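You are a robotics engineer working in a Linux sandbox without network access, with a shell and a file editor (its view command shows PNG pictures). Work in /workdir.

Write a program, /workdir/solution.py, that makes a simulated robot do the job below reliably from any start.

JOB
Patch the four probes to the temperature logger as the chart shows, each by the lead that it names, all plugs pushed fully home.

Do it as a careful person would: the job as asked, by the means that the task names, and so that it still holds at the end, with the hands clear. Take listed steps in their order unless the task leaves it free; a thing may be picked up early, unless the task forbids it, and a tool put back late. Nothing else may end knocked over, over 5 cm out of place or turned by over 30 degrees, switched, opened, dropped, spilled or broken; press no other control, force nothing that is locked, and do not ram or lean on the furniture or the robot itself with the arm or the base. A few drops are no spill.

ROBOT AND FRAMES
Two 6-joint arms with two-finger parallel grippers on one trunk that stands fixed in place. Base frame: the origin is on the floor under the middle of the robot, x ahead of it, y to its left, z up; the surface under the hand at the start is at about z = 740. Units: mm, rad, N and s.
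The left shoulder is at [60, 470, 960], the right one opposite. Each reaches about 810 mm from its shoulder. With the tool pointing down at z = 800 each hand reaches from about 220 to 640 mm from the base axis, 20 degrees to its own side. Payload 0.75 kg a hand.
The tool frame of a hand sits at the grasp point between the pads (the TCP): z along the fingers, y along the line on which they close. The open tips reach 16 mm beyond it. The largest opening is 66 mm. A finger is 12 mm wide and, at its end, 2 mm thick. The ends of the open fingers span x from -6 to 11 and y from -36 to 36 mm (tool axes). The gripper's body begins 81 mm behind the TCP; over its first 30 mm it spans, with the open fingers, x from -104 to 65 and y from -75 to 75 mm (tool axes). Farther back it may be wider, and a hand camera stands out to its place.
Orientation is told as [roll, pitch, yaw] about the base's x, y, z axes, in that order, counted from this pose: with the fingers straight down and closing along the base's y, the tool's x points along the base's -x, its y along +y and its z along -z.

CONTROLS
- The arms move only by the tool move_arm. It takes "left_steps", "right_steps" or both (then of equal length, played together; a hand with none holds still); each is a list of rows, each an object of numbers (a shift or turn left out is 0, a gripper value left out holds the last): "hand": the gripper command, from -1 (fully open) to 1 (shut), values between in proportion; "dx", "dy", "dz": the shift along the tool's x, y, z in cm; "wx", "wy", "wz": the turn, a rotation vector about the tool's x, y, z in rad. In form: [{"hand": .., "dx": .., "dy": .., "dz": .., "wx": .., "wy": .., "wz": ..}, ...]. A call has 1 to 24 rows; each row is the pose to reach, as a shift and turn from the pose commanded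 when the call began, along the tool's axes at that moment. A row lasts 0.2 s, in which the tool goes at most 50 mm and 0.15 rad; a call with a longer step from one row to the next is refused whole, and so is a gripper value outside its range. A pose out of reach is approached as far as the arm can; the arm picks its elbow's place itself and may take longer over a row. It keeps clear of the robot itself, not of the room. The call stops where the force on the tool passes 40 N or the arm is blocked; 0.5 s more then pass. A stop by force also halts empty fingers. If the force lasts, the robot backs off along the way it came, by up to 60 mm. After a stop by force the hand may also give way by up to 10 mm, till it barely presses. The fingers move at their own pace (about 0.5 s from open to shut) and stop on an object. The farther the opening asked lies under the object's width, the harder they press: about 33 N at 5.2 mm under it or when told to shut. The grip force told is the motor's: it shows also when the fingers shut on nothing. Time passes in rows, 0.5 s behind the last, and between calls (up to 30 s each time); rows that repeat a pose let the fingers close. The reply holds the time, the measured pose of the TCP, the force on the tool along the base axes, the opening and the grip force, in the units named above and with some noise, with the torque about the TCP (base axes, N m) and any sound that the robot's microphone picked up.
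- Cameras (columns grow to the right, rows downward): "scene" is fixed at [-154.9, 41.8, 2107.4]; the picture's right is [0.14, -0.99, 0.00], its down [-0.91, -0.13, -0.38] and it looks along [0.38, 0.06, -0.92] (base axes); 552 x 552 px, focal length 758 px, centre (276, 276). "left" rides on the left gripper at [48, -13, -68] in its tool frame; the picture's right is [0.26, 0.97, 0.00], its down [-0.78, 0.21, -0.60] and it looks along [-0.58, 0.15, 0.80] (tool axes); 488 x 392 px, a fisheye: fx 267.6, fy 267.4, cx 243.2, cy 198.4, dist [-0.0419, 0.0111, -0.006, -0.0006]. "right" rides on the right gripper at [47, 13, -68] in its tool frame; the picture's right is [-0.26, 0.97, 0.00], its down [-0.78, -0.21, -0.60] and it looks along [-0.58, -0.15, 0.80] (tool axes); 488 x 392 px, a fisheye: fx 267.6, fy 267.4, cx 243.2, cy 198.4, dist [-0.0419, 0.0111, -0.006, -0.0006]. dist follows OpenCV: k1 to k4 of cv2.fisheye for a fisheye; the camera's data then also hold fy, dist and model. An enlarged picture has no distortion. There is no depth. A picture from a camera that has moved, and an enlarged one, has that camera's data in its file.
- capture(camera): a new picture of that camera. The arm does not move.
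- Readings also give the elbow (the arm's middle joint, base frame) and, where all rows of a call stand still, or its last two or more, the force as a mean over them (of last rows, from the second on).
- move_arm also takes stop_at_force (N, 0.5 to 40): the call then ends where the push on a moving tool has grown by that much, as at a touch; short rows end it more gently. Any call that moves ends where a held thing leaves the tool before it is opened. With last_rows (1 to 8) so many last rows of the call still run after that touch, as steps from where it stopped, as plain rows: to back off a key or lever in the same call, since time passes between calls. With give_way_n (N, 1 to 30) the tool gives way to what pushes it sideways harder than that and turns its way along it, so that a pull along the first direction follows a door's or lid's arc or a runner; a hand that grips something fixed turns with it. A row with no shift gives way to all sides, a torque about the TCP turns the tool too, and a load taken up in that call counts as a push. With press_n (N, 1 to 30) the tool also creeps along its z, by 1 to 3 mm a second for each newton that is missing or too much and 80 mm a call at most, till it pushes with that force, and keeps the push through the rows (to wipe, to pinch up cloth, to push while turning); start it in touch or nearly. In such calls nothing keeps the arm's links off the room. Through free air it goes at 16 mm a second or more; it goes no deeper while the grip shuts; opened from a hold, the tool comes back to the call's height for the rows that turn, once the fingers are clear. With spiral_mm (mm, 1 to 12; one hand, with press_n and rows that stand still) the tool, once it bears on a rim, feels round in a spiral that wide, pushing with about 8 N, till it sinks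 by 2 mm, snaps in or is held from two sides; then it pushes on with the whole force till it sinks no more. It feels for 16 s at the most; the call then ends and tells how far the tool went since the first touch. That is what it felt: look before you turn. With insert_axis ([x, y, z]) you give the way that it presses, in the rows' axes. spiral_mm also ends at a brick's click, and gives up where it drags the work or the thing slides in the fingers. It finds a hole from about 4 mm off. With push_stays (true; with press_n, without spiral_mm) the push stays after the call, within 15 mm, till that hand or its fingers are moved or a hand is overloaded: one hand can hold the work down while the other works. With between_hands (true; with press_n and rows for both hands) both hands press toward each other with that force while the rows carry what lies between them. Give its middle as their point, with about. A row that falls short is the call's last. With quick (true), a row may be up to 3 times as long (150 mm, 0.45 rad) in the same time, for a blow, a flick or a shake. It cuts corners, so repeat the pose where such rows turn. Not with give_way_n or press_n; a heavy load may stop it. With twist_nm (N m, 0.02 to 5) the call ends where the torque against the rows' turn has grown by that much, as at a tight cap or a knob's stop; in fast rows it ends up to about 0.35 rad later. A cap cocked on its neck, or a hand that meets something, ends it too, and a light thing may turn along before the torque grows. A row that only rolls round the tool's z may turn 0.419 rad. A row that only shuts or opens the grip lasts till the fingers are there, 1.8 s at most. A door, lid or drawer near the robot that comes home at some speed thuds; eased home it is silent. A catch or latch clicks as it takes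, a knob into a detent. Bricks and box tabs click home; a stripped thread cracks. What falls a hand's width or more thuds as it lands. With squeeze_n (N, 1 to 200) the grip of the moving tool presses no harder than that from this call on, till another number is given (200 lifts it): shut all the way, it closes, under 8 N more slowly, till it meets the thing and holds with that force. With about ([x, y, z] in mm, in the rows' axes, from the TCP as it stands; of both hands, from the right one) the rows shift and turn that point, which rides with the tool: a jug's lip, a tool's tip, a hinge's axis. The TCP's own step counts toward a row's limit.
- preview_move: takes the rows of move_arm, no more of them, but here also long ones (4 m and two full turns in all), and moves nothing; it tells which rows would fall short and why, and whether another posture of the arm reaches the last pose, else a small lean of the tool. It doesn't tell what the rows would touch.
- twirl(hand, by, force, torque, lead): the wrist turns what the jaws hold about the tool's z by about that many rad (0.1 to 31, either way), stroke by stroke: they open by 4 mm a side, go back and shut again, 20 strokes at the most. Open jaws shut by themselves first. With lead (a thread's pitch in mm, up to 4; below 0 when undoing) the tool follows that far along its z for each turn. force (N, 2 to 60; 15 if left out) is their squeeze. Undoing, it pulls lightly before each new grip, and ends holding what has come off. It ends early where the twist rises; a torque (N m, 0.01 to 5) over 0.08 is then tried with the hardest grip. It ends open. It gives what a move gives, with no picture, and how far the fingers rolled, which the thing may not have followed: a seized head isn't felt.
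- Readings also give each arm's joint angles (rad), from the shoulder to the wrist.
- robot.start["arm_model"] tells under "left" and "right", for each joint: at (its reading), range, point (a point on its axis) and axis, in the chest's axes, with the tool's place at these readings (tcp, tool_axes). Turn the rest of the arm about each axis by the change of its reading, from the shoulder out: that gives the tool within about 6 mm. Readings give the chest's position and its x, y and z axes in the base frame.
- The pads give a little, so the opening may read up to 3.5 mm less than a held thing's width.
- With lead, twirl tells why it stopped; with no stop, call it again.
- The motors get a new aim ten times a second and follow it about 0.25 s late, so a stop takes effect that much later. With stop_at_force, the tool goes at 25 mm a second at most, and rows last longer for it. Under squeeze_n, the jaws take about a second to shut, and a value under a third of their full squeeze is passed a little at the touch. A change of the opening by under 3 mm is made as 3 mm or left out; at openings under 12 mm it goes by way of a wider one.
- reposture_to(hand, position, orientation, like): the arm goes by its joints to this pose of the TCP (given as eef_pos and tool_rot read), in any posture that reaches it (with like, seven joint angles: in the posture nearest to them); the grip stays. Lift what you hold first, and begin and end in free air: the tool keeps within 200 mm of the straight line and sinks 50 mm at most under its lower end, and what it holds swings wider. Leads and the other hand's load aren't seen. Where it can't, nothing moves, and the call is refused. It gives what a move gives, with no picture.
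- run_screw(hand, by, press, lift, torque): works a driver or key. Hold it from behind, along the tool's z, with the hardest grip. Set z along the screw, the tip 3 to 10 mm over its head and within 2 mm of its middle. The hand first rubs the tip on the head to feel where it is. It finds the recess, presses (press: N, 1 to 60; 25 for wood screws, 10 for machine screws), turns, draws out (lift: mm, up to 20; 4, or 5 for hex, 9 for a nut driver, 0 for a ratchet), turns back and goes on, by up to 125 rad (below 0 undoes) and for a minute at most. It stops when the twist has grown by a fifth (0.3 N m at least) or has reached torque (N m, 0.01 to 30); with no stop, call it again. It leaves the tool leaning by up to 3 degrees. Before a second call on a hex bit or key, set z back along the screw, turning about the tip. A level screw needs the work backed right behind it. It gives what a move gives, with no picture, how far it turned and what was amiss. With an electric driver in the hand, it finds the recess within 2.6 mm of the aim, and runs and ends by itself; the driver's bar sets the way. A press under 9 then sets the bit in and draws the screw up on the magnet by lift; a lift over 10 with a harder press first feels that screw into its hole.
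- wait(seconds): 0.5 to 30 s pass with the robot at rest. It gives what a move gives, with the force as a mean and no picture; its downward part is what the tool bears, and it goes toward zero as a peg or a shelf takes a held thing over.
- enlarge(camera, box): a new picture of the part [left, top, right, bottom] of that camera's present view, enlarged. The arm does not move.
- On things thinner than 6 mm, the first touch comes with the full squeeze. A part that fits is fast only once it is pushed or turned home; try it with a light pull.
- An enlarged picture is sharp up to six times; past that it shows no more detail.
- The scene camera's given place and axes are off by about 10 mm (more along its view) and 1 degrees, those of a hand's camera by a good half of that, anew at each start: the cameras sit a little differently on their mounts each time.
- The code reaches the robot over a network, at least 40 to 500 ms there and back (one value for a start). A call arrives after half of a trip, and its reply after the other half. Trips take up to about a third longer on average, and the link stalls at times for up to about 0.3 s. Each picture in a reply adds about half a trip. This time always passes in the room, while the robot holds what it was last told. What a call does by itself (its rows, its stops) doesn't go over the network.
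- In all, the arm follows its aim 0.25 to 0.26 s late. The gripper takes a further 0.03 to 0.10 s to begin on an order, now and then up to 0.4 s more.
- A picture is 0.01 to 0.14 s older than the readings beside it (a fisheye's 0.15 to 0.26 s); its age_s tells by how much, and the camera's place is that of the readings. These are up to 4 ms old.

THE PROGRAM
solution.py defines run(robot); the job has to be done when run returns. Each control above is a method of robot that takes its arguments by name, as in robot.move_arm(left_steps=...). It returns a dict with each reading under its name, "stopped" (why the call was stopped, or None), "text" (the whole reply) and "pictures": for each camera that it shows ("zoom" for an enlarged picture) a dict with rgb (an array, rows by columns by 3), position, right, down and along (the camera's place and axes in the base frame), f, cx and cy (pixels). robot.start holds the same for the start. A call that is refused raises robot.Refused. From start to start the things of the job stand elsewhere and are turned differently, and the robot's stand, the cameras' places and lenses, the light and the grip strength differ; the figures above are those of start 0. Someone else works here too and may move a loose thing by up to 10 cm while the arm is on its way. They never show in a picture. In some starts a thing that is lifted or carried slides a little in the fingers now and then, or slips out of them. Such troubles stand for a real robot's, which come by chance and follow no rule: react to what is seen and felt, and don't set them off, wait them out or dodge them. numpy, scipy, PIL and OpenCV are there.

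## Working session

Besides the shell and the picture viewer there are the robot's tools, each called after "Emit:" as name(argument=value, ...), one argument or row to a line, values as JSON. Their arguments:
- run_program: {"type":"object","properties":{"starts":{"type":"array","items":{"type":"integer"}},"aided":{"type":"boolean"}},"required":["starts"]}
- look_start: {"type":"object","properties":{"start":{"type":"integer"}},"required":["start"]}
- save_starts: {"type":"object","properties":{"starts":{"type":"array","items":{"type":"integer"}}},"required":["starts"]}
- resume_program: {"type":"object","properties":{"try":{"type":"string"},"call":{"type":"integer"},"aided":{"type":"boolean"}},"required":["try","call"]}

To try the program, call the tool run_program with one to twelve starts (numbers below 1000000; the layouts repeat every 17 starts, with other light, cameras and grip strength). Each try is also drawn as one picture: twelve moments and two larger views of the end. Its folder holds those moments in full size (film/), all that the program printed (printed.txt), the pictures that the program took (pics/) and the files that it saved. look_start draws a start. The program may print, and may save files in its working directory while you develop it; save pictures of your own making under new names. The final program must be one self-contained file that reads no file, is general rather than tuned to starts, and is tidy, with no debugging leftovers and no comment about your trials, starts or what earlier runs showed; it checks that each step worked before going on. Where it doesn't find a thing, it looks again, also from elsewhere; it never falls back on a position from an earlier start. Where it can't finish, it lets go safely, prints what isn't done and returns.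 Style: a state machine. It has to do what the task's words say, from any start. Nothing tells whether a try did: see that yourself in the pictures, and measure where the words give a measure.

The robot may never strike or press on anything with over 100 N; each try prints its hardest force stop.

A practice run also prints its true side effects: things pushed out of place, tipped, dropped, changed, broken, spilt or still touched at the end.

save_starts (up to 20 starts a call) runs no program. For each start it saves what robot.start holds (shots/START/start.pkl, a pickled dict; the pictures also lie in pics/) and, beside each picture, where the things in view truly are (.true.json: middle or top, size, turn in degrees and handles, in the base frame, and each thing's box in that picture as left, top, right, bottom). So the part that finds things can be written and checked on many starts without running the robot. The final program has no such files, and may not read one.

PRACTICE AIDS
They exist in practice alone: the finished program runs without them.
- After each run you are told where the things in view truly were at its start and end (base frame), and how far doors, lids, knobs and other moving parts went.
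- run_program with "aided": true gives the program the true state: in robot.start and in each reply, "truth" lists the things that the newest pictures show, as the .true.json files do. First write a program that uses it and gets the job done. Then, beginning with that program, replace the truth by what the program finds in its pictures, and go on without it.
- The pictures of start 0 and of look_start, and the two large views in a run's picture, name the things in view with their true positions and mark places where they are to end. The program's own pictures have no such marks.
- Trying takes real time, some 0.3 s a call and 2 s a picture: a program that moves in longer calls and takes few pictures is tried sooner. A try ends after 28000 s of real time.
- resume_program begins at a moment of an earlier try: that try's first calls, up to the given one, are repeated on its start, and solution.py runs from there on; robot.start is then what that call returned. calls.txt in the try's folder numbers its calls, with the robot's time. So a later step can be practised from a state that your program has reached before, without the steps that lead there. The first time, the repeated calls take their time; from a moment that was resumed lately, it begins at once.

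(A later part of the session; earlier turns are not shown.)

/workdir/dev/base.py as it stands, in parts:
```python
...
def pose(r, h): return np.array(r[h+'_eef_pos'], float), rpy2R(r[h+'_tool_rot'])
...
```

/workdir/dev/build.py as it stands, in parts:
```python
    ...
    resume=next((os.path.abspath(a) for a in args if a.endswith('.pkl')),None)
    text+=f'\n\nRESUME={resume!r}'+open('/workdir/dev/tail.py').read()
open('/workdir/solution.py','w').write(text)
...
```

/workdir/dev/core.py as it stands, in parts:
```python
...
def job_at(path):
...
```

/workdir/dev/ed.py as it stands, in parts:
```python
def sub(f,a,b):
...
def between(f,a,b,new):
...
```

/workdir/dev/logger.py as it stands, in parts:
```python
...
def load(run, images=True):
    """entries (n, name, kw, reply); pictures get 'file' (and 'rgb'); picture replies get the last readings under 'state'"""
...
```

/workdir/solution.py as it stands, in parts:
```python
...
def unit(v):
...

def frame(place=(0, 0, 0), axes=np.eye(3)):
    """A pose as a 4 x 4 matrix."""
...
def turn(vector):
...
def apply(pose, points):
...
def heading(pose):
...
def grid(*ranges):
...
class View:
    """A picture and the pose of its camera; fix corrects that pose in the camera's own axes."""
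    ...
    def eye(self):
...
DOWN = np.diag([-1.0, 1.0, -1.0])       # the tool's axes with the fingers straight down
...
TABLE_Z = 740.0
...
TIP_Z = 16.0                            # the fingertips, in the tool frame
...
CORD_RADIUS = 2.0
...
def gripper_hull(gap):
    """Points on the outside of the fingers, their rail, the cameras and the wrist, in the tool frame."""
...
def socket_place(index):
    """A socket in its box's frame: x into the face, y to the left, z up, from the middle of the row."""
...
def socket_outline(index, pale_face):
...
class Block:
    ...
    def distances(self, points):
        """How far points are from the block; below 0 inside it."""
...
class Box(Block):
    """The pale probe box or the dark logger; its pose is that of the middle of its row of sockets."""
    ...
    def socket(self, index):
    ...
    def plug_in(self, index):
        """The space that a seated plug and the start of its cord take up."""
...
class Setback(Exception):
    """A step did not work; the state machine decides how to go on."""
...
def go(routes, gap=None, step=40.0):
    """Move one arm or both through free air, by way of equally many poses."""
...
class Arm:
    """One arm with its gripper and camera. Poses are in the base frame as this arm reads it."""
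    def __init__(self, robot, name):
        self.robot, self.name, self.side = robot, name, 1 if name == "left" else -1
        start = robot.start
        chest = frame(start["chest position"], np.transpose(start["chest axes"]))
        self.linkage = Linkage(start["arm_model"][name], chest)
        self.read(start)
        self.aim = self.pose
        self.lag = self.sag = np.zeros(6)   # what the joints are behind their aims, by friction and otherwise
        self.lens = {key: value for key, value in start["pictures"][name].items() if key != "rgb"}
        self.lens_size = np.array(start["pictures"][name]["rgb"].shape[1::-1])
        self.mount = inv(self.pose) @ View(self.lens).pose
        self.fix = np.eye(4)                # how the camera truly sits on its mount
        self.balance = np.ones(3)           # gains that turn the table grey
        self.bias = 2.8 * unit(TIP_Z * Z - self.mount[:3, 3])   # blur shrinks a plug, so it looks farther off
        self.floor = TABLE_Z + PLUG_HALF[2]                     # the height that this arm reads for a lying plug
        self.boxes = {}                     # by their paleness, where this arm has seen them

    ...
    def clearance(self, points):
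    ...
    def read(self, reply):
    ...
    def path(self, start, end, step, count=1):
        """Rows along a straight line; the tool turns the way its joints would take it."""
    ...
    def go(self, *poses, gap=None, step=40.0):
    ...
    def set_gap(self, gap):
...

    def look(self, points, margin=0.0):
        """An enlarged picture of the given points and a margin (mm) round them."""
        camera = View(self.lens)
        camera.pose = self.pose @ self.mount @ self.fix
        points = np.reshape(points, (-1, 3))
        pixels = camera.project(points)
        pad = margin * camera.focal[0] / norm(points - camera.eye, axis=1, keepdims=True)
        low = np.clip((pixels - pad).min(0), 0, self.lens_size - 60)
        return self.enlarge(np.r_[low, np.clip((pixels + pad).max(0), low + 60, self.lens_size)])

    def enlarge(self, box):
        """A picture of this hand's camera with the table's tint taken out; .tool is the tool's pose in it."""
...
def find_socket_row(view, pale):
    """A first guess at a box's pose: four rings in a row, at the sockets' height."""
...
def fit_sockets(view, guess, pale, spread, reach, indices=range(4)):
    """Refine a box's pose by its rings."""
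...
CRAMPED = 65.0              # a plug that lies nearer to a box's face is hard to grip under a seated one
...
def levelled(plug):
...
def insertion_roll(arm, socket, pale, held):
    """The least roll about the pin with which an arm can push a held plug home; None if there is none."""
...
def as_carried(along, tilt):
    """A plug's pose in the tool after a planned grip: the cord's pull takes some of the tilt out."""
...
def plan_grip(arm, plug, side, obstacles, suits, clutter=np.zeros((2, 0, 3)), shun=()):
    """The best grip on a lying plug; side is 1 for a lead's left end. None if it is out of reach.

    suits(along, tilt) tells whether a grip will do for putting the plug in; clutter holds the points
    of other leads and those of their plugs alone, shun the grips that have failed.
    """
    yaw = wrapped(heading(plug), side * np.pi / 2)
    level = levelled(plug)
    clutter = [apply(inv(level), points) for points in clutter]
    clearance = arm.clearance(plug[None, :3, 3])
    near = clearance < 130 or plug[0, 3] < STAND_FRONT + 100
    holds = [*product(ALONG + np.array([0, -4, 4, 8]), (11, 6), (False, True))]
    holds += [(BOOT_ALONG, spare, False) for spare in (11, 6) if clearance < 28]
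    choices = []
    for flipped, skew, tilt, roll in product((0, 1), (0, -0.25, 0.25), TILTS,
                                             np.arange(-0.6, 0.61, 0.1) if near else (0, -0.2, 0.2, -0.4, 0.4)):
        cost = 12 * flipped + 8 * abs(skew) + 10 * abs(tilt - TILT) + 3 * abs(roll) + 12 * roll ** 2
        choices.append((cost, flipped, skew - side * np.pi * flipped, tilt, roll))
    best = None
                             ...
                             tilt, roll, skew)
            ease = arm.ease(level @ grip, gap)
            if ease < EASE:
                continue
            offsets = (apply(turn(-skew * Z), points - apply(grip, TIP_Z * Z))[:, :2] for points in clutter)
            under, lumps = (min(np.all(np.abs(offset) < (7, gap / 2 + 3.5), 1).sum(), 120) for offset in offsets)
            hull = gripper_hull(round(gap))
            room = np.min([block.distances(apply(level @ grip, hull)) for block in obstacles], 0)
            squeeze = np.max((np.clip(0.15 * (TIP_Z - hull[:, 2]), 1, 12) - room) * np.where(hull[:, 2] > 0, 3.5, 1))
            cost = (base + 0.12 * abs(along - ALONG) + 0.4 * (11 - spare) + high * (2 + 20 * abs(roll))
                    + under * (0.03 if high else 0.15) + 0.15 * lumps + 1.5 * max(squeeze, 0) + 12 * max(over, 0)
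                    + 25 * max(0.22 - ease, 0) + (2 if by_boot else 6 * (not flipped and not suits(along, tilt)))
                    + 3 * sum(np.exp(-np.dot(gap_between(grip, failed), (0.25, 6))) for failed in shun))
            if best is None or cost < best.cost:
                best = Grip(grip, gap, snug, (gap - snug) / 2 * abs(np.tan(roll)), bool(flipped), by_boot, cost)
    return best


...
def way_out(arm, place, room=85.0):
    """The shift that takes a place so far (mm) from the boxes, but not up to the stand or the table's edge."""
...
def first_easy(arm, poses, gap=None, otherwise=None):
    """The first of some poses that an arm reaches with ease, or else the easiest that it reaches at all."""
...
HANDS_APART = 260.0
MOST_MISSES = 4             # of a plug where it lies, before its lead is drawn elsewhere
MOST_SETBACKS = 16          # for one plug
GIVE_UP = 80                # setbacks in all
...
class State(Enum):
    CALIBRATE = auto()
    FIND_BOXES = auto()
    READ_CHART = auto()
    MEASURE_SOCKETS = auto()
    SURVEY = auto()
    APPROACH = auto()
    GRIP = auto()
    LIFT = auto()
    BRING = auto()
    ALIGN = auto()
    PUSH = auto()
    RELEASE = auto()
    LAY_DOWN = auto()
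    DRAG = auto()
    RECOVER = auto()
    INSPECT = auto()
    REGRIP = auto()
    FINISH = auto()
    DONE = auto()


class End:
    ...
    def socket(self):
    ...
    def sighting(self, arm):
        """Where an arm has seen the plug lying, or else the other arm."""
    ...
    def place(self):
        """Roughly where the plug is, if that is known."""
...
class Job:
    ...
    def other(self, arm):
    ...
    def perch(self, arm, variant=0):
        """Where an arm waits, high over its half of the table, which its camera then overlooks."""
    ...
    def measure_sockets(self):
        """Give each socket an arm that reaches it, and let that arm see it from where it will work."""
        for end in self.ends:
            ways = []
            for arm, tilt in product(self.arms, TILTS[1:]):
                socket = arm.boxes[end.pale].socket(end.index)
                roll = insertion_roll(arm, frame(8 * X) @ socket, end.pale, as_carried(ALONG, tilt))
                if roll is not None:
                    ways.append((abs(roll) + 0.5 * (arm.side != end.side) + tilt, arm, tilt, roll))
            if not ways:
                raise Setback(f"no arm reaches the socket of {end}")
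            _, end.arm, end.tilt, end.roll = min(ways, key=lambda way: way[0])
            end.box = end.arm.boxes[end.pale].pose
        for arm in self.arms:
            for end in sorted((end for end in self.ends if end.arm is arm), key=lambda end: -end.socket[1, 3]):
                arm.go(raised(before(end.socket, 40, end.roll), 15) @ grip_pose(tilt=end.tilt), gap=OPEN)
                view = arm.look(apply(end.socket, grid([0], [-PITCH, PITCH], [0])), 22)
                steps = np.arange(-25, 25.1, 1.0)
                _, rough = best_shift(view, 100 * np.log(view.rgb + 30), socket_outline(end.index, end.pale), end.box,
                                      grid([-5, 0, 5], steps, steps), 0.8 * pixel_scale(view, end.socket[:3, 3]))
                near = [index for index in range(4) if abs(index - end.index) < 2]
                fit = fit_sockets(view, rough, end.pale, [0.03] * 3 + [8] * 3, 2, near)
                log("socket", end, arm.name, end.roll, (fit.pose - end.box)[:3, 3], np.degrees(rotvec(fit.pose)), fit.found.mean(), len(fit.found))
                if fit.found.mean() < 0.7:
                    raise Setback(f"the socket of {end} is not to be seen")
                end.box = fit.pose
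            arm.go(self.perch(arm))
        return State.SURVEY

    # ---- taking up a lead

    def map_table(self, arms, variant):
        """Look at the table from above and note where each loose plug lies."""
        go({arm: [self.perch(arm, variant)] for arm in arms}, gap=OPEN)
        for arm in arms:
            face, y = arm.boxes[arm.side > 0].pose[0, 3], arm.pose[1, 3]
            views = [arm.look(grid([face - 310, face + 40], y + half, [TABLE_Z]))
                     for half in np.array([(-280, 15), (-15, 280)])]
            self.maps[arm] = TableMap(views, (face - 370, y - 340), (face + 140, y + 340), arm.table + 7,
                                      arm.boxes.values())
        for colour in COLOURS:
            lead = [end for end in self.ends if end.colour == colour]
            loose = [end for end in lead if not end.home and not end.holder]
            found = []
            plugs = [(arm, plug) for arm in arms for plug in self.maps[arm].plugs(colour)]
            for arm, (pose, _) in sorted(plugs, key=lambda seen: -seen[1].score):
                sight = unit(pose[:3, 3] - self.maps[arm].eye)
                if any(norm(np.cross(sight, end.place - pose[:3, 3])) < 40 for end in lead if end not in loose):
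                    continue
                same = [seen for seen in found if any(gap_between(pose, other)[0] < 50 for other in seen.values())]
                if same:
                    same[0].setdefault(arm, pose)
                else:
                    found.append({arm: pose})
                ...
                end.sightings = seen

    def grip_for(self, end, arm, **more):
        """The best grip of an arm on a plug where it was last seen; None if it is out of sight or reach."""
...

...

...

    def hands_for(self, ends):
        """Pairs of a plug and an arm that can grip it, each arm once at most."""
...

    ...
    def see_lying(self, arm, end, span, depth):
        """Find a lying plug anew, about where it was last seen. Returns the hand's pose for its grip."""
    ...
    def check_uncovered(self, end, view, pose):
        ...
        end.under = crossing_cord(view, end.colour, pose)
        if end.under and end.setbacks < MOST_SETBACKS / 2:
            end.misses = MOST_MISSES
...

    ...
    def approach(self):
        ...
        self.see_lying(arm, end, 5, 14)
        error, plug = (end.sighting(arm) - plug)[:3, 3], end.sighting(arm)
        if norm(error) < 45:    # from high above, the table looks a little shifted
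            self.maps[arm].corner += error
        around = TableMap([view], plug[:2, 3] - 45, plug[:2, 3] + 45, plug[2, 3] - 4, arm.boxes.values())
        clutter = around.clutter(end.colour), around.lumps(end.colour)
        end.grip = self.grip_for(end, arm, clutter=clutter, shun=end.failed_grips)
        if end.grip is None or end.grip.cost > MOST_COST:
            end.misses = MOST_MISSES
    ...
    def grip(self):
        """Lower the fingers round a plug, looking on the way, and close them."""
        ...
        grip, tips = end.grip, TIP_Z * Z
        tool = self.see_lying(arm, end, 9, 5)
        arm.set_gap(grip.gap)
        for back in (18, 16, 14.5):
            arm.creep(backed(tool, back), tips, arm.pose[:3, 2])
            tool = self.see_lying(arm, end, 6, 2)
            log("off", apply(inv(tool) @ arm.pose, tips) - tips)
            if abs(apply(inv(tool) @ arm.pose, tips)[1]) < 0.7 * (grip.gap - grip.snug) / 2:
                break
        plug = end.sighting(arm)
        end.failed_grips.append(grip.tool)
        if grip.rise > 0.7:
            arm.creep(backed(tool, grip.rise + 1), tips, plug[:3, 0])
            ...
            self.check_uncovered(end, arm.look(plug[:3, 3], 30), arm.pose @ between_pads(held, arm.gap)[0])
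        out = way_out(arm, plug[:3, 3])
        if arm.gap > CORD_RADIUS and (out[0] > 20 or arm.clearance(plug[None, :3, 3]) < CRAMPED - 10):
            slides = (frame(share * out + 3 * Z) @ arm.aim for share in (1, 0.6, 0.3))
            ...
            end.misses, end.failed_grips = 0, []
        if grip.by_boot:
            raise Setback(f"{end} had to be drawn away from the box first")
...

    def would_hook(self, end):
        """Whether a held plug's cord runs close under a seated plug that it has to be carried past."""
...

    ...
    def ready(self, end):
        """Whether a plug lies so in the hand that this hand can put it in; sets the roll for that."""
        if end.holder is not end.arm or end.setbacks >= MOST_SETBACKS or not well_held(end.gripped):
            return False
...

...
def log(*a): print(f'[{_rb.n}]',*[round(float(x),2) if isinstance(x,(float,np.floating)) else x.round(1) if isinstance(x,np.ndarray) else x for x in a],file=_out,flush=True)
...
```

```bash
cd /workdir && cp -r src src_027 && cat > /tmp/p1.py <<'E'
import sys; sys.path.insert(0,'/workdir/dev')
from ed import *
sub('d_arm','''        self.balance = np.ones(3) ''','''        self.skew = np.eye(4)               # how much farther it is turned than it reads when the arm is at its perch
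        self.balance = np.ones(3) ''')
sub('d_arm','''    def look(self, points, margin=0.0):
        """An enlarged picture of the given points and a margin (mm) round them."""
        camera = View(self.lens)
        camera.pose = self.pose @ self.mount @ self.fix
''','''    def look(self, points, margin=0.0, skew=np.eye(4)):
        """An enlarged picture of the given points and a margin (mm) round them."""
        camera = View(self.lens)
        camera.pose = self.pose @ self.mount @ self.fix @ skew
''')
sub('d_arm','''        return self.enlarge(np.r_[low, np.clip((pixels + pad).max(0), low + 60, self.lens_size)])
''','''        view = self.enlarge(np.r_[low, np.clip((pixels + pad).max(0), low + 60, self.lens_size)])
        view.pose = view.pose @ skew
        return view
''')
sub('z_run','''    MEASURE_SOCKETS = auto()
''','''    MEASURE_SOCKETS = auto()
    MATCH_VIEWS = auto()
''')
sub('z_run','''                end.box = fit.pose
            arm.go(self.perch(arm))
        return State.SURVEY
''','''                end.box = fit.pose
            arm.go(self.perch(arm, 1))
        return State.MATCH_VIEWS

    def match_views(self):
        """Make the views from afar agree with those from close by, where errors of angle count for less."""
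        for arm in self.arms:
            pale = arm.side > 0
            sockets = {socket_place(end.index)[1]: end.socket[:3, 3] for end in self.ends
                       if end.arm is arm and end.pale == pale}
            if len(sockets) > 1:
                along, middle = np.polyfit(list(sockets), list(sockets.values()), 1)
                shift, upright = middle - arm.boxes[pale].pose[:3, 3], turn(np.arctan2(-along[0], along[1]) * Z)
                arm.boxes = {box.pale: Box(frame(box.pose[:3, 3] + shift) @ upright, box.pale)
                             for box in arm.boxes.values()}
            row = [socket_place(0), socket_place(3)]
            for variant in (1, 2, 3):
                view = arm.look(apply(arm.boxes[pale].pose, row), 70)
                fit = fit_sockets(view, find_socket_row(view, pale), pale, [0.05] * 3 + [15] * 3, 2.5)
                rays = [unit(apply(inv(view.pose) @ pose, row)) for pose in (arm.boxes[pale].pose, fit.pose)]
                skew = Rotation.align_vectors(*rays)[0]
                log("skew", arm.name, fit.found.mean(), len(fit.found), np.degrees(skew.as_rotvec()), (fit.pose - arm.boxes[pale].pose)[:3, 3])
                if fit.found.sum() > 2.5 * len(socket_outline(0, pale)) and skew.magnitude() < 0.15:
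                    arm.skew = frame(axes=skew.as_matrix())
                    break
                arm.go(self.perch(arm, variant + 1))
        return State.SURVEY
''')
sub('z_run','''            views = [arm.look(grid([face - 310, face + 40], y + half, [TABLE_Z]))
''','''            views = [arm.look(grid([face - 310, face + 40], y + half, [TABLE_Z]), 0, arm.skew)
''')
between('z_run','''    def grip_for(self, end, arm, **more):''','''    def hands_for(''','''    def grip_for(self, end, arm, drift=np.zeros(3), **more):
        """The best grip of an arm on a plug where it was last seen; None if it is out of sight or reach.

        The boxes now seem shifted by drift. After each miss they are given more room.
        """
        if not end.sightings:
            return None
        shift = frame(drift + end.misses * np.array([-3, 0, 2]))
        boxes = {pale: Box(shift @ box.pose, pale) for pale, box in arm.boxes.items()}
        seated = [boxes[other.pale].plug_in(other.index) for other in self.ends if other.home]

        @lru_cache(maxsize=None)
        def suits(along, tilt):
            return arm is not end.arm or insertion_roll(arm, end.socket, end.pale, as_carried(along, tilt)) is not None

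        return plan_grip(arm, end.sighting(arm), end.side, [*boxes.values(), *seated], suits, **more)

''')
sub('z_run','''        error, plug = (end.sighting(arm) - plug)[:3, 3], end.sighting(arm)
        if norm(error) < 45:    # from high above, the table looks a little shifted
            self.maps[arm].corner += error
''','''        drift, plug = (end.sighting(arm) - plug)[:3, 3], end.sighting(arm)
        log("drift", drift)
''')
sub('z_run','''        end.grip = self.grip_for(end, arm, clutter=clutter, shun=end.failed_grips)
''','''        end.grip = self.grip_for(end, arm, drift * (norm(drift) < MOST_DRIFT), clutter=clutter, shun=end.failed_grips)
''')
sub('z_run','''MOST_MISSES = 4 ''','''MOST_DRIFT = 28.0           # of what a hand sees, from one posture to another; beyond that a thing has been moved
MOST_MISSES = 4 ''')
sub('z_run','''MOST_SETBACKS = 16 ''','''MOST_SETBACKS = 24 ''')
sub('z_run','''if end.under and end.setbacks < MOST_SETBACKS / 2:''','''if end.under and end.setbacks < MOST_SETBACKS / 3:''')
sub('z_run','''end.holder is not end.arm or end.setbacks >= MOST_SETBACKS or''','''end.holder is not end.arm or self.setbacks >= GIVE_UP or''')
sub('z_run','''        tool = self.see_lying(arm, end, 9, 5)
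        arm.set_gap(grip.gap)
''','''        tool = self.see_lying(arm, end, 9, 5)
        end.failed_grips.append(grip.tool)
        arm.set_gap(grip.gap)
''')
sub('z_run','''            log("off", apply(inv(tool) @ arm.pose, tips) - tips)
            if abs(apply(inv(tool) @ arm.pose, tips)[1]) < 0.7 * (grip.gap - grip.snug) / 2:
                break
        plug = end.sighting(arm)
        end.failed_grips.append(grip.tool)
''','''            _, aside, deep = apply(inv(tool) @ arm.pose, tips) - tips
            log("off", apply(inv(tool) @ arm.pose, tips) - tips)
            if deep < -back - 8.5:
                raise Setback(f"something holds the hand back from {end}")
            if abs(aside) < 0.7 * (grip.gap - grip.snug) / 2:
                break
        plug = end.sighting(arm)
''')
between('z_run','''        out = way_out(arm, plug[:3, 3])
''','''        if grip.by_boot:''','''        if arm.gap > CORD_RADIUS and self.slide_out(arm, plug[:3, 3]):
            end.misses, end.failed_grips = 0, []
''')
sub('z_run','''    def would_hook(self, end):''','''    def slide_out(self, arm, place):
        """Slide a gripped plug out of a cramped place, so that it is easy to take if it slips. Returns whether."""
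        out = way_out(arm, place)
        if out[0] < 20 and arm.clearance(place[None]) > CRAMPED - 10:
            return False
        lean = np.arctan2(arm.aim[0, 2], -arm.aim[2, 2]) * (out[0] < 0)      # away from the box; easier with less
        slides = (frame(place + share * out + 3 * Z) @ turn(share * less * lean * Y) @ frame(-place) @ arm.aim
                  for share in (1, 0.6, 0.3) for less in (0, 0.2, 0.4))
        start = arm.pose
        arm.go(first_easy(arm, slides, otherwise=arm.aim), step=10)
        log("slid", arm.gap, arm.force, (arm.pose - start)[:3, 3])
        return arm.gap > CORD_RADIUS and abs((arm.pose - start)[0, 3]) > 20

    def would_hook(self, end):''')
sub('g_plan','''    clearance = arm.clearance(plug[None, :3, 3])
''','''    clearance = min(block.distances(plug[:3, 3]) for block in obstacles)
''')
sub('g_plan','''            squeeze = np.max((np.clip(0.15 * (TIP_Z - hull[:, 2]), 1, 12) - room) * np.where(hull[:, 2] > 0, 3.5, 1))
''','''            lack = np.maximum(np.clip(0.15 * (TIP_Z - hull[:, 2]), 1, 12) - room, 0)
            squeeze = np.max(lack * np.where(hull[:, 2] > 0, 3.5, 1 + lack / 12))
''')
sub('g_plan','''1.5 * max(squeeze, 0) + ''','''1.5 * squeeze + ''')
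E
cat dev/ed.py; python3 /tmp/p1.py && python3 dev/build.py && awk 'length>120' solution.py | grep -v 'log('
```

```text
def sub(f,a,b):
    s=open(f).read(); assert s.count(a)==1,(f,a,s.count(a)); open(f,'w').write(s.replace(a,b))
def between(f,a,b,new):
    s=open(f).read(); i=s.index(a); j=s.index(b,i) if b else len(s); open(f,'w').write(s[:i]+new+s[j:])Traceback (most recent call last):
  File "/tmp/p1.py", line 3, in <module>
    sub('d_arm','''        self.balance = np.ones(3) ''','''        self.skew = np.eye(4)               # how much farther it is turned than it reads when the arm is at its perch
    ~~~^^^^^^^^^^^^^^^^^^^^^^^^^^^^^^^^^^^^^^^^^^^^^^^^^^^^^^^^^^^^^^^^^^^^^^^^^^^^^^^^^^^^^^^^^^^^^^^^^^^^^^^^^^^^^^^^^^^^^^^^^^^^^^^^^^^^^^^^^^^^^^^^^^^^^^^^^^^^^^^^^^^^^^^^^^^
            self.balance = np.ones(3) ''')
            ^^^^^^^^^^^^^^^^^^^^^^^^^^^^^^
  File "/workdir/dev/ed.py", line 2, in sub
    s=open(f).read(); assert s.count(a)==1,(f,a,s.count(a)); open(f,'w').write(s.replace(a,b))
      ~~~~^^^
FileNotFoundError: [Errno 2] No such file or directory: 'd_arm'
```

```bash
cd /workdir && cat > dev/ed.py <<'E'
def _p(f): return f if '.' in f else f'/workdir/src/{f}.py'
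def sub(f,a,b):
    f=_p(f); s=open(f).read(); assert s.count(a)==1,(f,a,s.count(a)); open(f,'w').write(s.replace(a,b))
def between(f,a,b,new):
    f=_p(f); s=open(f).read(); i=s.index(a); j=s.index(b,i) if b else len(s); open(f,'w').write(s[:i]+new+s[j:])
E
python3 /tmp/p1.py && python3 dev/build.py && awk 'length>120' solution.py | grep -v 'log('
cat > dev/t43.py <<'E'
import sys; sys.path.insert(0,'dev')
from core import *
import json
Arm.skew=np.eye(4)
for k in range(17):
    d=sorted(glob.glob('runs/02[567]_start*')); d=[x for x in d if int(x.split('start')[1])%17==k][-1]
    job=job_at(sorted(glob.glob(d+'/states/*_approach.pkl'),key=lambda s:int(s.split('/')[-1].split('_')[0]))[0])
    tr=json.load(open(glob.glob(f'shots/{k}/pics/*scene*.true.json')[0]))['things']
    face=round((np.mean([e.socket[0,3] for e in job.ends])-482-3)/50)*50+482
    for arm in job.arms:
        for pale in (True,False):
            c=np.mean([e.socket[:3,3] for e in job.ends if e.pale==pale],0); c[0]=face; c[2]=785
            arm.boxes[pale]=Box(frame(c),pale)
    for e in job.ends:
        arm=job.arms[e.side<0]
        if not e.sightings: continue
        p=e.sighting(arm); P=[np.array(t['centre']) for t in tr if t['name']==e.colour+' plug']
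        if not P: continue
        q=min(P,key=lambda q:norm(q-p[:3,3]))
        if norm(q-p[:3,3])>70: continue
        p=frame(q+[0,0,3],p[:3,:3]); e.sightings={arm:p}
        cl=arm.clearance(q[None])
        if cl<55:
            out=[]
            for m in (0,1,2):
                e.misses=m; g=job.grip_for(e,arm)
                if g is None: out.append('None'); continue
                room=min(b.distances(apply(levelled(p)@g.tool,gripper_hull(round(g.gap))[gripper_hull(round(g.gap))[:,2]<-20])).min() for b in arm.boxes.values())
                out.append(f"{'BOOT' if g.by_boot else 'body'}{'F' if g.flipped else ''} {(Rotation.from_matrix(g.tool[:3,:3]@DOWN).as_euler('ZXY')*57.3).round()} cost {g.cost:.0f} room {room:.0f}")
            print(k,e.colour,e.side,f'cl {cl:.0f} hd {np.degrees(heading(p)):.0f}',' | '.join(out))
E
python3 dev/t43.py
```

```text
0 yellow 1 cl 33 hd 90 body [-14. -17. -15.] cost 6 room 10 | body [-14. -17. -15.] cost 8 room 10 | body [-14. -23. -15.] cost 8 room 17
0 yellow -1 cl 51 hd -98 bodyF [180.   0. -23.] cost 12 room 13 | bodyF [180.  -6. -23.] cost 12 room 16 | bodyF [180.  -6. -23.] cost 13 room 17
0 blue 1 cl 7 hd 90 BOOT [-14. -23. -23.] cost 31 room 0 | BOOT [-14. -23. -23.] cost 41 room 0 | BOOT [-14. -23. -23.] cost 56 room 0
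1 yellow 1 cl 20 hd 82 body [-14. -23. -23.] cost 9 room 8 | body [-14. -23. -23.] cost 13 room 10 | BOOT [-14. -23. -15.] cost 15 room 14
1 blue -1 cl 48 hd -83 body [ 14.  17. -23.] cost 4 room 14 | body [ 14.  17. -23.] cost 5 room 15 | body [ 14.  17. -32.] cost 5 room 19
1 green -1 cl 47 hd -75 body [ -0.  17. -32.] cost 3 room 13 | body [ -0.  23. -23.] cost 3 room 22 | body [ -0.  23. -23.] cost 3 room 22
2 blue 1 cl 24 hd 75 body [ -0. -23. -23.] cost 3 room 12 | body [-14. -23. -23.] cost 5 room 12 | body [-14. -23. -23.] cost 7 room 13
4 yellow 1 cl 34 hd 90 body [-14. -17. -15.] cost 6 room 11 | body [-14. -17. -15.] cost 6 room 11 | body [-14. -23. -15.] cost 7 room 18
4 yellow -1 cl 28 hd -90 bodyF [180.  -6. -23.] cost 13 room 8 | bodyF [180.  -6. -23.] cost 13 room 8 | bodyF [180. -11. -23.] cost 14 room 10
5 yellow -1 cl 14 hd -98 bodyF [180. -34. -15.] cost 26 room 10 | BOOTF [166. -34. -32.] cost 33 room 14 | bodyF [180. -34. -15.] cost 45 room 10
6 yellow 1 cl 50 hd 82 bodyF [180.   0. -23.] cost 12 room 43 | bodyF [180.   0. -23.] cost 12 room 43 | bodyF [180.   0. -23.] cost 12 room 43
6 yellow -1 cl 34 hd -90 body [ 14.  29. -23.] cost 7 room 21 | body [ 14.  29. -23.] cost 7 room 21 | body [ 14.  29. -23.] cost 7 room 21
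7 blue 1 cl 32 hd 82 body [ -0. -23. -23.] cost 3 room 13 | body [  0. -23. -15.] cost 5 room 19 | body [  0. -23. -15.] cost 5 room 19
8 yellow -1 cl 35 hd -75 body [ 14.  23. -23.] cost 5 room 16 | body [ 14.  23. -23.] cost 5 room 16 | body [ 14.  23. -23.] cost 6 room 17
9 yellow 1 cl 52 hd 82 body [  0. -17. -23.] cost 2 room 14 | body [-14.  -6. -23.] cost 3 room 15 | body [-14. -11. -23.] cost 3 room 23
11 yellow -1 cl 37 hd -90 body [ 14.  23. -23.] cost 6 room 11 | body [ 14.  29. -23.] cost 8 room 24 | body [ 14.  29. -23.] cost 8 room 24
11 blue 1 cl 49 hd 60 body [ -0.  -6. -23.] cost 0 room 17 | body [ -0.  -6. -23.] cost 0 room 17 | body [ -0.  -6. -23.] cost 0 room 17
14 blue 1 cl 40 hd 82 body [ -0. -17. -15.] cost 4 room 14 | body [-14. -17. -23.] cost 4 room 21 | body [-14. -17. -23.] cost 4 room 21
15 yellow -1 cl 42 hd -83 body [ -0.  23. -23.] cost 3 room 12 | body [ 14.  23. -23.] cost 5 room 20 | body [ 14.  23. -23.] cost 5 room 20
15 blue 1 cl 31 hd 82 body [-14. -17. -23.] cost 4 room 12 | body [-14. -23. -23.] cost 5 room 18 | body [-14. -23. -23.] cost 5 room 18
16 yellow 1 cl 49 hd 82 body [  0. -23. -15.] cost 6 room 10 | body [  0. -23. -15.] cost 7 room 10 | body [-14. -23. -15.] cost 10 room 17
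16 yellow -1 cl 11 hd -83 BOOT [ 14.  29. -32.] cost 25 room 7 | BOOT [ 14.  29. -32.] cost 34 room 7 | BOOT [ 14.  29. -32.] cost 46 room 7
16 blue 1 cl 43 hd 82 body [-14. -11. -23.] cost 3 room 14 | body [ -0. -17. -15.] cost 4 room 15 | body [-14. -17. -23.] cost 4 room 24
```

Emit:
run_program(
  starts=[1042,1059,1054,1053,1072,1041,1039,1048,1050,1043,1044,1045],
)

```text
start 1042: the program ran to its end; ended at 464 s after 414 calls; force stops 0; side effects: none; picture: runs/028_start1042/film.png
truly, at the start (base frame, mm): yellow lead middle [411.0, 170.0, 743.0]; yellow plug middle [341.0, 432.0, 747.0], turned -44.0 degrees; yellow plug middle [468.0, -92.0, 747.0], turned -30.0 degrees; red lead middle [268.0, 173.0, 743.0]; red plug middle [251.0, 442.0, 747.0], turned -156.0 degrees; red plug middle [285.0, -96.0, 747.0], turned -130.0 degrees; blue lead middle [410.0, 115.0, 744.0]; blue plug middle [417.0, 380.0, 747.0], turned -110.0 degrees; blue plug middle [388.0, -151.0, 747.0], turned 174.0 degrees; green lead middle [386.0, 55.0, 744.0]; green plug middle [353.0, 322.0, 747.0], turned 14.0 degrees; green plug middle [418.0, -211.0, 747.0], turned -106.0 degrees
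truly, at the end (base frame, mm): yellow lead middle [374.0, 103.0, 762.0]; yellow plug middle [467.0, 309.0, 785.0], turned -162.0 degrees; yellow plug middle [468.0, -93.0, 785.0], turned -37.0 degrees; red lead middle [344.0, 106.0, 760.0]; red plug middle [467.0, 253.0, 785.0], turned 168.0 degrees; red plug middle [468.0, 19.0, 785.0], turned -91.0 degrees; blue lead middle [366.0, 46.0, 760.0]; blue plug middle [468.0, 197.0, 785.0], turned -139.0 degrees; blue plug middle [468.0, -148.0, 785.0], turned -80.0 degrees; green lead middle [332.0, 59.0, 761.0]; green plug middle [467.0, 141.0, 785.0], turned -169.0 degrees; green plug middle [467.0, -37.0, 786.0], turned -8.0 degrees
chart: probe 1 - yellow - CH 3, probe 2 - red - CH 1, probe 3 - blue - CH 4, probe 4 - green - CH 2
grip: the yellow plug for socket 3 of the logger had to be drawn away from the box first
all eight plugs are home

start 1059: the program ran to its end; ended at 714 s after 610 calls; force stops 0; side effects: none; picture: runs/028_start1059/film.png
truly, at the start (base frame, mm): yellow lead middle [411.0, 170.0, 743.0]; yellow plug middle [341.0, 432.0, 747.0], turned -44.0 degrees; yellow plug middle [468.0, -92.0, 747.0], turned -30.0 degrees; red lead middle [268.0, 173.0, 743.0]; red plug middle [251.0, 442.0, 747.0], turned -156.0 degrees; red plug middle [285.0, -96.0, 747.0], turned -130.0 degrees; blue lead middle [410.0, 115.0, 744.0]; blue plug middle [417.0, 380.0, 747.0], turned -110.0 degrees; blue plug middle [388.0, -151.0, 747.0], turned 174.0 degrees; green lead middle [386.0, 55.0, 744.0]; green plug middle [353.0, 322.0, 747.0], turned 14.0 degrees; green plug middle [418.0, -211.0, 747.0], turned -106.0 degrees
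truly, at the end (base frame, mm): yellow lead middle [378.0, 107.0, 762.0]; yellow plug middle [467.0, 308.0, 785.0], turned 92.0 degrees; yellow plug middle [468.0, -93.0, 786.0], turned 89.0 degrees; red lead middle [339.0, 115.0, 759.0]; red plug middle [467.0, 253.0, 785.0], turned 104.0 degrees; red plug middle [468.0, 19.0, 785.0], turned -90.0 degrees; blue lead middle [373.0, 42.0, 758.0]; blue plug middle [468.0, 197.0, 785.0], turned -156.0 degrees; blue plug middle [468.0, -149.0, 785.0], turned -24.0 degrees; green lead middle [332.0, 57.0, 759.0]; green plug middle [468.0, 141.0, 785.0], turned 35.0 degrees; green plug middle [468.0, -37.0, 785.0], turned -132.0 degrees
chart: probe 1 - yellow - CH 3, probe 2 - red - CH 1, probe 3 - blue - CH 4, probe 4 - green - CH 2
grip: the yellow plug for socket 3 of the logger had to be drawn away from the box first
align: the green plug for socket 4 of the probe box does not line up with its socket
align: the green plug for socket 4 of the probe box has shifted in the fingers
approach: the yellow cord lies over the green plug for socket 4 of the probe box
grip: the fingers did not close on the yellow plug for socket 1 of the probe box alone
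grip: a move was stopped (stopped in row 1 (left hand): the held thing left the tool; the commanded pose is now the measured one)
grip: the fingers did not close on the yellow plug for socket 1 of the probe box alone
grip: the fingers did not close on the yellow plug for socket 1 of the probe box alone
align: the green plug for socket 4 of the probe box does not line up with its socket
all eight plugs are home

start 1054: the program ran to its end; ended at 612 s after 506 calls; force stops 0; side effects: none; picture: runs/028_start1054/film.png
truly, at the start (base frame, mm): yellow lead middle [466.0, 97.0, 744.0]; yellow plug middle [449.0, 367.0, 747.0], turned -80.0 degrees; yellow plug middle [476.0, -172.0, 747.0], turned 49.0 degrees; red lead middle [267.0, 88.0, 743.0]; red plug middle [263.0, 357.0, 747.0], turned -158.0 degrees; red plug middle [272.0, -182.0, 747.0], turned -133.0 degrees; blue lead middle [453.0, 17.0, 743.0]; blue plug middle [475.0, 284.0, 747.0], turned -24.0 degrees; blue plug middle [432.0, -250.0, 747.0], turned -84.0 degrees; green lead middle [358.0, 237.0, 743.0]; green plug middle [396.0, 504.0, 747.0], turned -116.0 degrees; green plug middle [321.0, -30.0, 747.0], turned -84.0 degrees
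truly, at the end (base frame, mm): yellow lead middle [376.0, 154.0, 759.0]; yellow plug middle [468.0, 358.0, 785.0], turned -158.0 degrees; yellow plug middle [468.0, -43.0, 785.0], turned -2.0 degrees; red lead middle [344.0, 153.0, 762.0]; red plug middle [467.0, 303.0, 785.0], turned -176.0 degrees; red plug middle [467.0, 69.0, 786.0], turned 12.0 degrees; blue lead middle [365.0, 78.0, 758.0]; blue plug middle [468.0, 247.0, 785.0], turned -98.0 degrees; blue plug middle [467.0, -99.0, 786.0], turned -1.0 degrees; green lead middle [332.0, 114.0, 759.0]; green plug middle [468.0, 191.0, 785.0], turned -4.0 degrees; green plug middle [467.0, 13.0, 786.0], turned -77.0 degrees
chart: probe 1 - yellow - CH 3, probe 2 - red - CH 1, probe 3 - blue - CH 4, probe 4 - green - CH 2
grip: the blue plug for socket 3 of the probe box had to be drawn away from the box first
all eight plugs are home

start 1053: the program ran to its end; ended at 491 s after 437 calls; force stops 0; side effects: none; picture: runs/028_start1053/film.png
truly, at the start (base frame, mm): yellow lead middle [460.0, 111.0, 743.0]; yellow plug middle [460.0, 377.0, 747.0], turned -59.0 degrees; yellow plug middle [471.0, -153.0, 747.0], turned -81.0 degrees; red lead middle [300.0, 51.0, 743.0]; red plug middle [232.0, 308.0, 747.0], turned -97.0 degrees; red plug middle [361.0, -207.0, 747.0], turned -91.0 degrees; blue lead middle [455.0, -31.0, 744.0]; blue plug middle [439.0, 235.0, 747.0], turned -57.0 degrees; blue plug middle [460.0, -298.0, 747.0], turned 112.0 degrees; green lead middle [286.0, 91.0, 744.0]; green plug middle [287.0, 362.0, 747.0], turned -59.0 degrees; green plug middle [289.0, -178.0, 747.0], turned -122.0 degrees
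truly, at the end (base frame, mm): yellow lead middle [375.0, 106.0, 761.0]; yellow plug middle [468.0, 309.0, 785.0], turned 146.0 degrees; yellow plug middle [467.0, -93.0, 786.0], turned -18.0 degrees; red lead middle [347.0, 101.0, 762.0]; red plug middle [468.0, 253.0, 785.0], turned 111.0 degrees; red plug middle [468.0, 19.0, 785.0], turned -92.0 degrees; blue lead middle [361.0, 22.0, 758.0]; blue plug middle [468.0, 197.0, 785.0], turned 153.0 degrees; blue plug middle [467.0, -149.0, 786.0], turned 15.0 degrees; green lead middle [333.0, 66.0, 759.0]; green plug middle [468.0, 141.0, 785.0], turned -131.0 degrees; green plug middle [467.0, -37.0, 786.0], turned 15.0 degrees
chart: probe 1 - yellow - CH 3, probe 2 - red - CH 1, probe 3 - blue - CH 4, probe 4 - green - CH 2
grip: the yellow plug for socket 3 of the logger had to be drawn away from the box first
all eight plugs are home

start 1072: the program ran to its end; ended at 692 s after 485 calls; force stops 0; side effects: none; picture: runs/028_start1072/film.png
truly, at the start (base frame, mm): yellow lead middle [360.0, 15.0, 743.0]; yellow plug middle [412.0, 276.0, 747.0], turned -71.0 degrees; yellow plug middle [311.0, -246.0, 747.0], turned -82.0 degrees; red lead middle [251.0, -71.0, 743.0]; red plug middle [275.0, 197.0, 747.0], turned -165.0 degrees; red plug middle [226.0, -340.0, 747.0], turned -139.0 degrees; blue lead middle [344.0, 40.0, 744.0]; blue plug middle [320.0, 308.0, 747.0], turned -19.0 degrees; blue plug middle [384.0, -223.0, 747.0], turned 10.0 degrees; green lead middle [335.0, 180.0, 744.0]; green plug middle [292.0, 446.0, 747.0], turned 87.0 degrees; green plug middle [385.0, -86.0, 747.0], turned -119.0 degrees; patch chart middle [697.0, 23.0, 903.0], turned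 -83.0 degrees
truly, at the end (base frame, mm): yellow lead middle [330.0, 48.0, 760.0]; yellow plug middle [417.0, 259.0, 785.0], turned -106.0 degrees; yellow plug middle [417.0, -143.0, 786.0], turned -2.0 degrees; red lead middle [299.0, 50.0, 759.0]; red plug middle [417.0, 203.0, 785.0], turned -104.0 degrees; red plug middle [418.0, -31.0, 785.0], turned 64.0 degrees; blue lead middle [315.0, -12.0, 756.0]; blue plug middle [418.0, 147.0, 785.0], turned -68.0 degrees; blue plug middle [417.0, -198.0, 785.0], turned 73.0 degrees; green lead middle [312.0, -10.0, 760.0]; green plug middle [418.0, 91.0, 785.0], turned -114.0 degrees; green plug middle [417.0, -87.0, 786.0], turned 6.0 degrees
chart: probe 1 - yellow - CH 3, probe 2 - red - CH 1, probe 3 - blue - CH 4, probe 4 - green - CH 2
grip: the yellow plug for socket 1 of the probe box had to be drawn away from the box first
inspect: the yellow plug for socket 3 of the logger is not home
push: the yellow plug for socket 3 of the logger did not go home
all eight plugs are home

start 1041: the program ran to its end; ended at 665 s after 447 calls; force stops 0; side effects: none; picture: runs/028_start1041/film.png
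truly, at the start (base frame, mm): yellow lead middle [451.0, 21.0, 743.0]; yellow plug middle [448.0, 291.0, 747.0], turned -30.0 degrees; yellow plug middle [454.0, -249.0, 747.0], turned -36.0 degrees; red lead middle [305.0, -62.0, 743.0]; red plug middle [328.0, 206.0, 747.0], turned -164.0 degrees; red plug middle [281.0, -331.0, 747.0], turned -139.0 degrees; blue lead middle [411.0, 88.0, 743.0]; blue plug middle [404.0, 358.0, 747.0], turned -25.0 degrees; blue plug middle [417.0, -182.0, 747.0], turned -115.0 degrees; green lead middle [288.0, 27.0, 743.0]; green plug middle [297.0, 297.0, 747.0], turned -110.0 degrees; green plug middle [278.0, -242.0, 747.0], turned -78.0 degrees; patch chart middle [752.0, 39.0, 903.0], turned -86.0 degrees
truly, at the end (base frame, mm): yellow lead middle [377.0, 55.0, 760.0]; yellow plug middle [467.0, 258.0, 786.0], turned -166.0 degrees; yellow plug middle [467.0, -143.0, 786.0], turned -6.0 degrees; red lead middle [337.0, 91.0, 759.0]; red plug middle [468.0, 203.0, 785.0], turned 171.0 degrees; red plug middle [467.0, -31.0, 786.0], turned 28.0 degrees; blue lead middle [357.0, -31.0, 759.0]; blue plug middle [468.0, 147.0, 785.0], turned -42.0 degrees; blue plug middle [467.0, -199.0, 786.0], turned 3.0 degrees; green lead middle [342.0, 37.0, 759.0]; green plug middle [468.0, 91.0, 785.0], turned -68.0 degrees; green plug middle [468.0, -87.0, 785.0], turned -177.0 degrees
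chart: probe 1 - yellow - CH 3, probe 2 - red - CH 1, probe 3 - blue - CH 4, probe 4 - green - CH 2
all eight plugs are home

start 1039: the program ran to its end; ended at 543 s after 412 calls; force stops 0; side effects: none; picture: runs/028_start1039/film.png
truly, at the start (base frame, mm): yellow lead middle [377.0, 152.0, 745.0]; yellow plug middle [406.0, 416.0, 747.0], turned -162.0 degrees; yellow plug middle [370.0, -110.0, 750.0], turned -15.0 degrees; red lead middle [260.0, -16.0, 743.0]; red plug middle [227.0, 252.0, 747.0], turned -152.0 degrees; red plug middle [293.0, -283.0, 747.0], turned -127.0 degrees; blue lead middle [395.0, -35.0, 743.0]; blue plug middle [458.0, 226.0, 747.0], turned -81.0 degrees; blue plug middle [331.0, -296.0, 747.0], turned -65.0 degrees; green lead middle [375.0, 152.0, 744.0]; green plug middle [331.0, 419.0, 747.0], turned 74.0 degrees; green plug middle [419.0, -114.0, 747.0], turned -121.0 degrees
truly, at the end (base frame, mm): yellow lead middle [375.0, 103.0, 760.0]; yellow plug middle [467.0, 308.0, 785.0], turned -109.0 degrees; yellow plug middle [467.0, -93.0, 786.0], turned -6.0 degrees; red lead middle [345.0, 105.0, 760.0]; red plug middle [467.0, 252.0, 785.0], turned 55.0 degrees; red plug middle [467.0, 19.0, 785.0], turned -82.0 degrees; blue lead middle [366.0, 43.0, 759.0]; blue plug middle [467.0, 197.0, 785.0], turned -125.0 degrees; blue plug middle [467.0, -149.0, 786.0], turned -1.0 degrees; green lead middle [343.0, 72.0, 756.0]; green plug middle [468.0, 141.0, 785.0], turned -112.0 degrees; green plug middle [468.0, -37.0, 785.0], turned 59.0 degrees
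chart: probe 1 - yellow - CH 3, probe 2 - red - CH 1, probe 3 - blue - CH 4, probe 4 - green - CH 2
all eight plugs are home

start 1048: the program ran to its end; ended at 579 s after 456 calls; force stops 0; side effects: none; picture: runs/028_start1048/film.png
truly, at the start (base frame, mm): yellow lead middle [400.0, 233.0, 743.0]; yellow plug middle [404.0, 502.0, 747.0], turned -7.0 degrees; yellow plug middle [395.0, -37.0, 747.0], turned 18.0 degrees; red lead middle [211.0, 91.0, 743.0]; red plug middle [212.0, 360.0, 747.0], turned -160.0 degrees; red plug middle [209.0, -179.0, 747.0], turned -134.0 degrees; blue lead middle [305.0, -50.0, 744.0]; blue plug middle [383.0, 209.0, 749.0], turned -24.0 degrees; blue plug middle [251.0, -315.0, 747.0], turned 153.0 degrees; green lead middle [351.0, 147.0, 743.0]; green plug middle [381.0, 414.0, 747.0], turned 6.0 degrees; green plug middle [326.0, -122.0, 747.0], turned -119.0 degrees
truly, at the end (base frame, mm): yellow lead middle [328.0, 106.0, 759.0]; yellow plug middle [417.0, 309.0, 785.0], turned -151.0 degrees; yellow plug middle [417.0, -93.0, 785.0], turned 179.0 degrees; red lead middle [286.0, 145.0, 762.0]; red plug middle [418.0, 253.0, 786.0], turned -137.0 degrees; red plug middle [417.0, 19.0, 786.0], turned -45.0 degrees; blue lead middle [307.0, 19.0, 759.0]; blue plug middle [418.0, 197.0, 785.0], turned 147.0 degrees; blue plug middle [418.0, -149.0, 786.0], turned -12.0 degrees; green lead middle [284.0, 70.0, 760.0]; green plug middle [418.0, 141.0, 785.0], turned -174.0 degrees; green plug middle [418.0, -37.0, 785.0], turned -33.0 degrees
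chart: probe 1 - yellow - CH 3, probe 2 - red - CH 1, probe 3 - blue - CH 4, probe 4 - green - CH 2
grip: the fingers did not close on the blue plug for socket 3 of the probe box alone
all eight plugs are home

start 1050: the program ran to its end; ended at 913 s after 650 calls; force stops 0; side effects: none; picture: runs/028_start1050/film.png
truly, at the start (base frame, mm): yellow lead middle [510.0, 249.0, 744.0]; yellow plug middle [567.0, 513.0, 747.0], turned 155.0 degrees; yellow plug middle [433.0, -10.0, 747.0], turned -107.0 degrees; red lead middle [357.0, 141.0, 743.0]; red plug middle [351.0, 410.0, 747.0], turned -158.0 degrees; red plug middle [364.0, -129.0, 747.0], turned -132.0 degrees; blue lead middle [417.0, 48.0, 743.0]; blue plug middle [438.0, 317.0, 747.0], turned -18.0 degrees; blue plug middle [397.0, -221.0, 747.0], turned -134.0 degrees; green lead middle [460.0, 117.0, 743.0]; green plug middle [480.0, 386.0, 747.0], turned -119.0 degrees; green plug middle [439.0, -152.0, 747.0], turned 71.0 degrees
truly, at the end (base frame, mm): yellow lead middle [476.0, 206.0, 760.0]; yellow plug middle [567.0, 408.0, 785.0], turned -93.0 degrees; yellow plug middle [567.0, 7.0, 786.0], turned -82.0 degrees; red lead middle [437.0, 248.0, 762.0]; red plug middle [568.0, 353.0, 785.0], turned -168.0 degrees; red plug middle [567.0, 119.0, 786.0], turned -12.0 degrees; blue lead middle [457.0, 118.0, 760.0]; blue plug middle [568.0, 297.0, 785.0], turned 157.0 degrees; blue plug middle [568.0, -49.0, 785.0], turned -89.0 degrees; green lead middle [435.0, 165.0, 760.0]; green plug middle [568.0, 241.0, 785.0], turned -75.0 degrees; green plug middle [567.0, 63.0, 785.0], turned 77.0 degrees
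chart: probe 1 - yellow - CH 3, probe 2 - red - CH 1, probe 3 - blue - CH 4, probe 4 - green - CH 2
inspect: the yellow plug for socket 3 of the logger is not home
push: the yellow plug for socket 3 of the logger did not go home
all eight plugs are home

start 1043: the program ran to its end; ended at 578 s after 468 calls; force stops 0; side effects: none; picture: runs/028_start1043/film.png
truly, at the start (base frame, mm): yellow lead middle [513.0, 185.0, 743.0]; yellow plug middle [527.0, 454.0, 747.0], turned -33.0 degrees; yellow plug middle [498.0, -84.0, 747.0], turned -40.0 degrees; red lead middle [361.0, 181.0, 743.0]; red plug middle [413.0, 446.0, 747.0], turned 180.0 degrees; red plug middle [309.0, -84.0, 747.0], turned -14.0 degrees; blue lead middle [374.0, 78.0, 743.0]; blue plug middle [371.0, 347.0, 747.0], turned -90.0 degrees; blue plug middle [377.0, -192.0, 747.0], turned 28.0 degrees; green lead middle [270.0, 25.0, 743.0]; green plug middle [272.0, 295.0, 747.0], turned -109.0 degrees; green plug middle [267.0, -245.0, 747.0], turned -77.0 degrees
truly, at the end (base frame, mm): yellow lead middle [428.0, 156.0, 760.0]; yellow plug middle [518.0, 359.0, 785.0], turned -77.0 degrees; yellow plug middle [517.0, -43.0, 786.0], turned -63.0 degrees; red lead middle [387.0, 186.0, 760.0]; red plug middle [518.0, 303.0, 785.0], turned -117.0 degrees; red plug middle [517.0, 69.0, 786.0], turned 2.0 degrees; blue lead middle [407.0, 69.0, 759.0]; blue plug middle [518.0, 247.0, 785.0], turned -131.0 degrees; blue plug middle [517.0, -99.0, 786.0], turned 2.0 degrees; green lead middle [390.0, 140.0, 762.0]; green plug middle [518.0, 191.0, 785.0], turned -170.0 degrees; green plug middle [517.0, 13.0, 785.0], turned -87.0 degrees
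chart: probe 1 - yellow - CH 3, probe 2 - red - CH 1, probe 3 - blue - CH 4, probe 4 - green - CH 2
all eight plugs are home

start 1044: the program ran to its end; ended at 552 s after 395 calls; force stops 0; side effects: none; picture: runs/028_start1044/film.png
truly, at the start (base frame, mm): yellow lead middle [350.0, 39.0, 744.0]; yellow plug middle [358.0, 308.0, 747.0], turned 45.0 degrees; yellow plug middle [347.0, -230.0, 747.0], turned -92.0 degrees; red lead middle [345.0, -55.0, 744.0]; red plug middle [396.0, 205.0, 747.0], turned 75.0 degrees; red plug middle [327.0, -323.0, 747.0], turned -68.0 degrees; blue lead middle [501.0, 30.0, 743.0]; blue plug middle [500.0, 299.0, 747.0], turned -26.0 degrees; blue plug middle [501.0, -240.0, 747.0], turned -116.0 degrees; green lead middle [412.0, -16.0, 743.0]; green plug middle [429.0, 254.0, 747.0], turned -129.0 degrees; green plug middle [394.0, -285.0, 747.0], turned -116.0 degrees
truly, at the end (base frame, mm): yellow lead middle [430.0, 115.0, 769.0]; yellow plug middle [517.0, 308.0, 785.0], turned -158.0 degrees; yellow plug middle [517.0, -93.0, 786.0], turned 1.0 degrees; red lead middle [432.0, 69.0, 767.0]; red plug middle [517.0, 252.0, 785.0], turned 95.0 degrees; red plug middle [518.0, 19.0, 785.0], turned -84.0 degrees; blue lead middle [407.0, 19.0, 757.0]; blue plug middle [518.0, 197.0, 785.0], turned 81.0 degrees; blue plug middle [517.0, -149.0, 785.0], turned -38.0 degrees; green lead middle [391.0, 37.0, 756.0]; green plug middle [518.0, 141.0, 785.0], turned -60.0 degrees; green plug middle [518.0, -37.0, 785.0], turned 150.0 degrees
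chart: probe 1 - yellow - CH 3, probe 2 - red - CH 1, probe 3 - blue - CH 4, probe 4 - green - CH 2
grip: the fingers did not close on the blue plug for socket 4 of the logger alone
all eight plugs are home

start 1045: the program ran to its end; ended at 614 s after 502 calls; force stops 1, the hardest at 40 N; side effects: none; picture: runs/028_start1045/film.png
truly, at the start (base frame, mm): yellow lead middle [394.0, 99.0, 744.0]; yellow plug middle [399.0, 367.0, 747.0], turned -165.0 degrees; yellow plug middle [396.0, -168.0, 749.0], turned 6.0 degrees; red lead middle [225.0, -38.0, 743.0]; red plug middle [227.0, 232.0, 747.0], turned -160.0 degrees; red plug middle [222.0, -308.0, 747.0], turned -134.0 degrees; blue lead middle [383.0, -24.0, 744.0]; blue plug middle [367.0, 246.0, 747.0], turned 11.0 degrees; blue plug middle [403.0, -293.0, 747.0], turned -89.0 degrees; green lead middle [300.0, -58.0, 743.0]; green plug middle [275.0, 211.0, 747.0], turned -103.0 degrees; green plug middle [325.0, -326.0, 747.0], turned -71.0 degrees; patch chart middle [705.0, 80.0, 903.0], turned -88.0 degrees
truly, at the end (base frame, mm): yellow lead middle [326.0, 57.0, 762.0]; yellow plug middle [418.0, 259.0, 786.0], turned -150.0 degrees; yellow plug middle [418.0, -143.0, 786.0], turned 6.0 degrees; red lead middle [287.0, 97.0, 762.0]; red plug middle [418.0, 203.0, 785.0], turned -159.0 degrees; red plug middle [417.0, -31.0, 786.0], turned -2.0 degrees; blue lead middle [311.0, -36.0, 756.0]; blue plug middle [418.0, 147.0, 785.0], turned -128.0 degrees; blue plug middle [417.0, -199.0, 785.0], turned 110.0 degrees; green lead middle [284.0, 17.0, 759.0]; green plug middle [418.0, 91.0, 785.0], turned -62.0 degrees; green plug middle [418.0, -87.0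, 785.0], turned 117.0 degrees
chart: probe 1 - yellow - CH 3, probe 2 - red - CH 1, probe 3 - blue - CH 4, probe 4 - green - CH 2
grip: the fingers did not close on the yellow plug for socket 3 of the logger alone
grip: the fingers did not close on the yellow plug for socket 3 of the logger alone
grip: the yellow plug for socket 3 of the logger had to be drawn away from the box first
grip: the fingers did not close on the yellow plug for socket 1 of the probe box alone
all eight plugs are home
```

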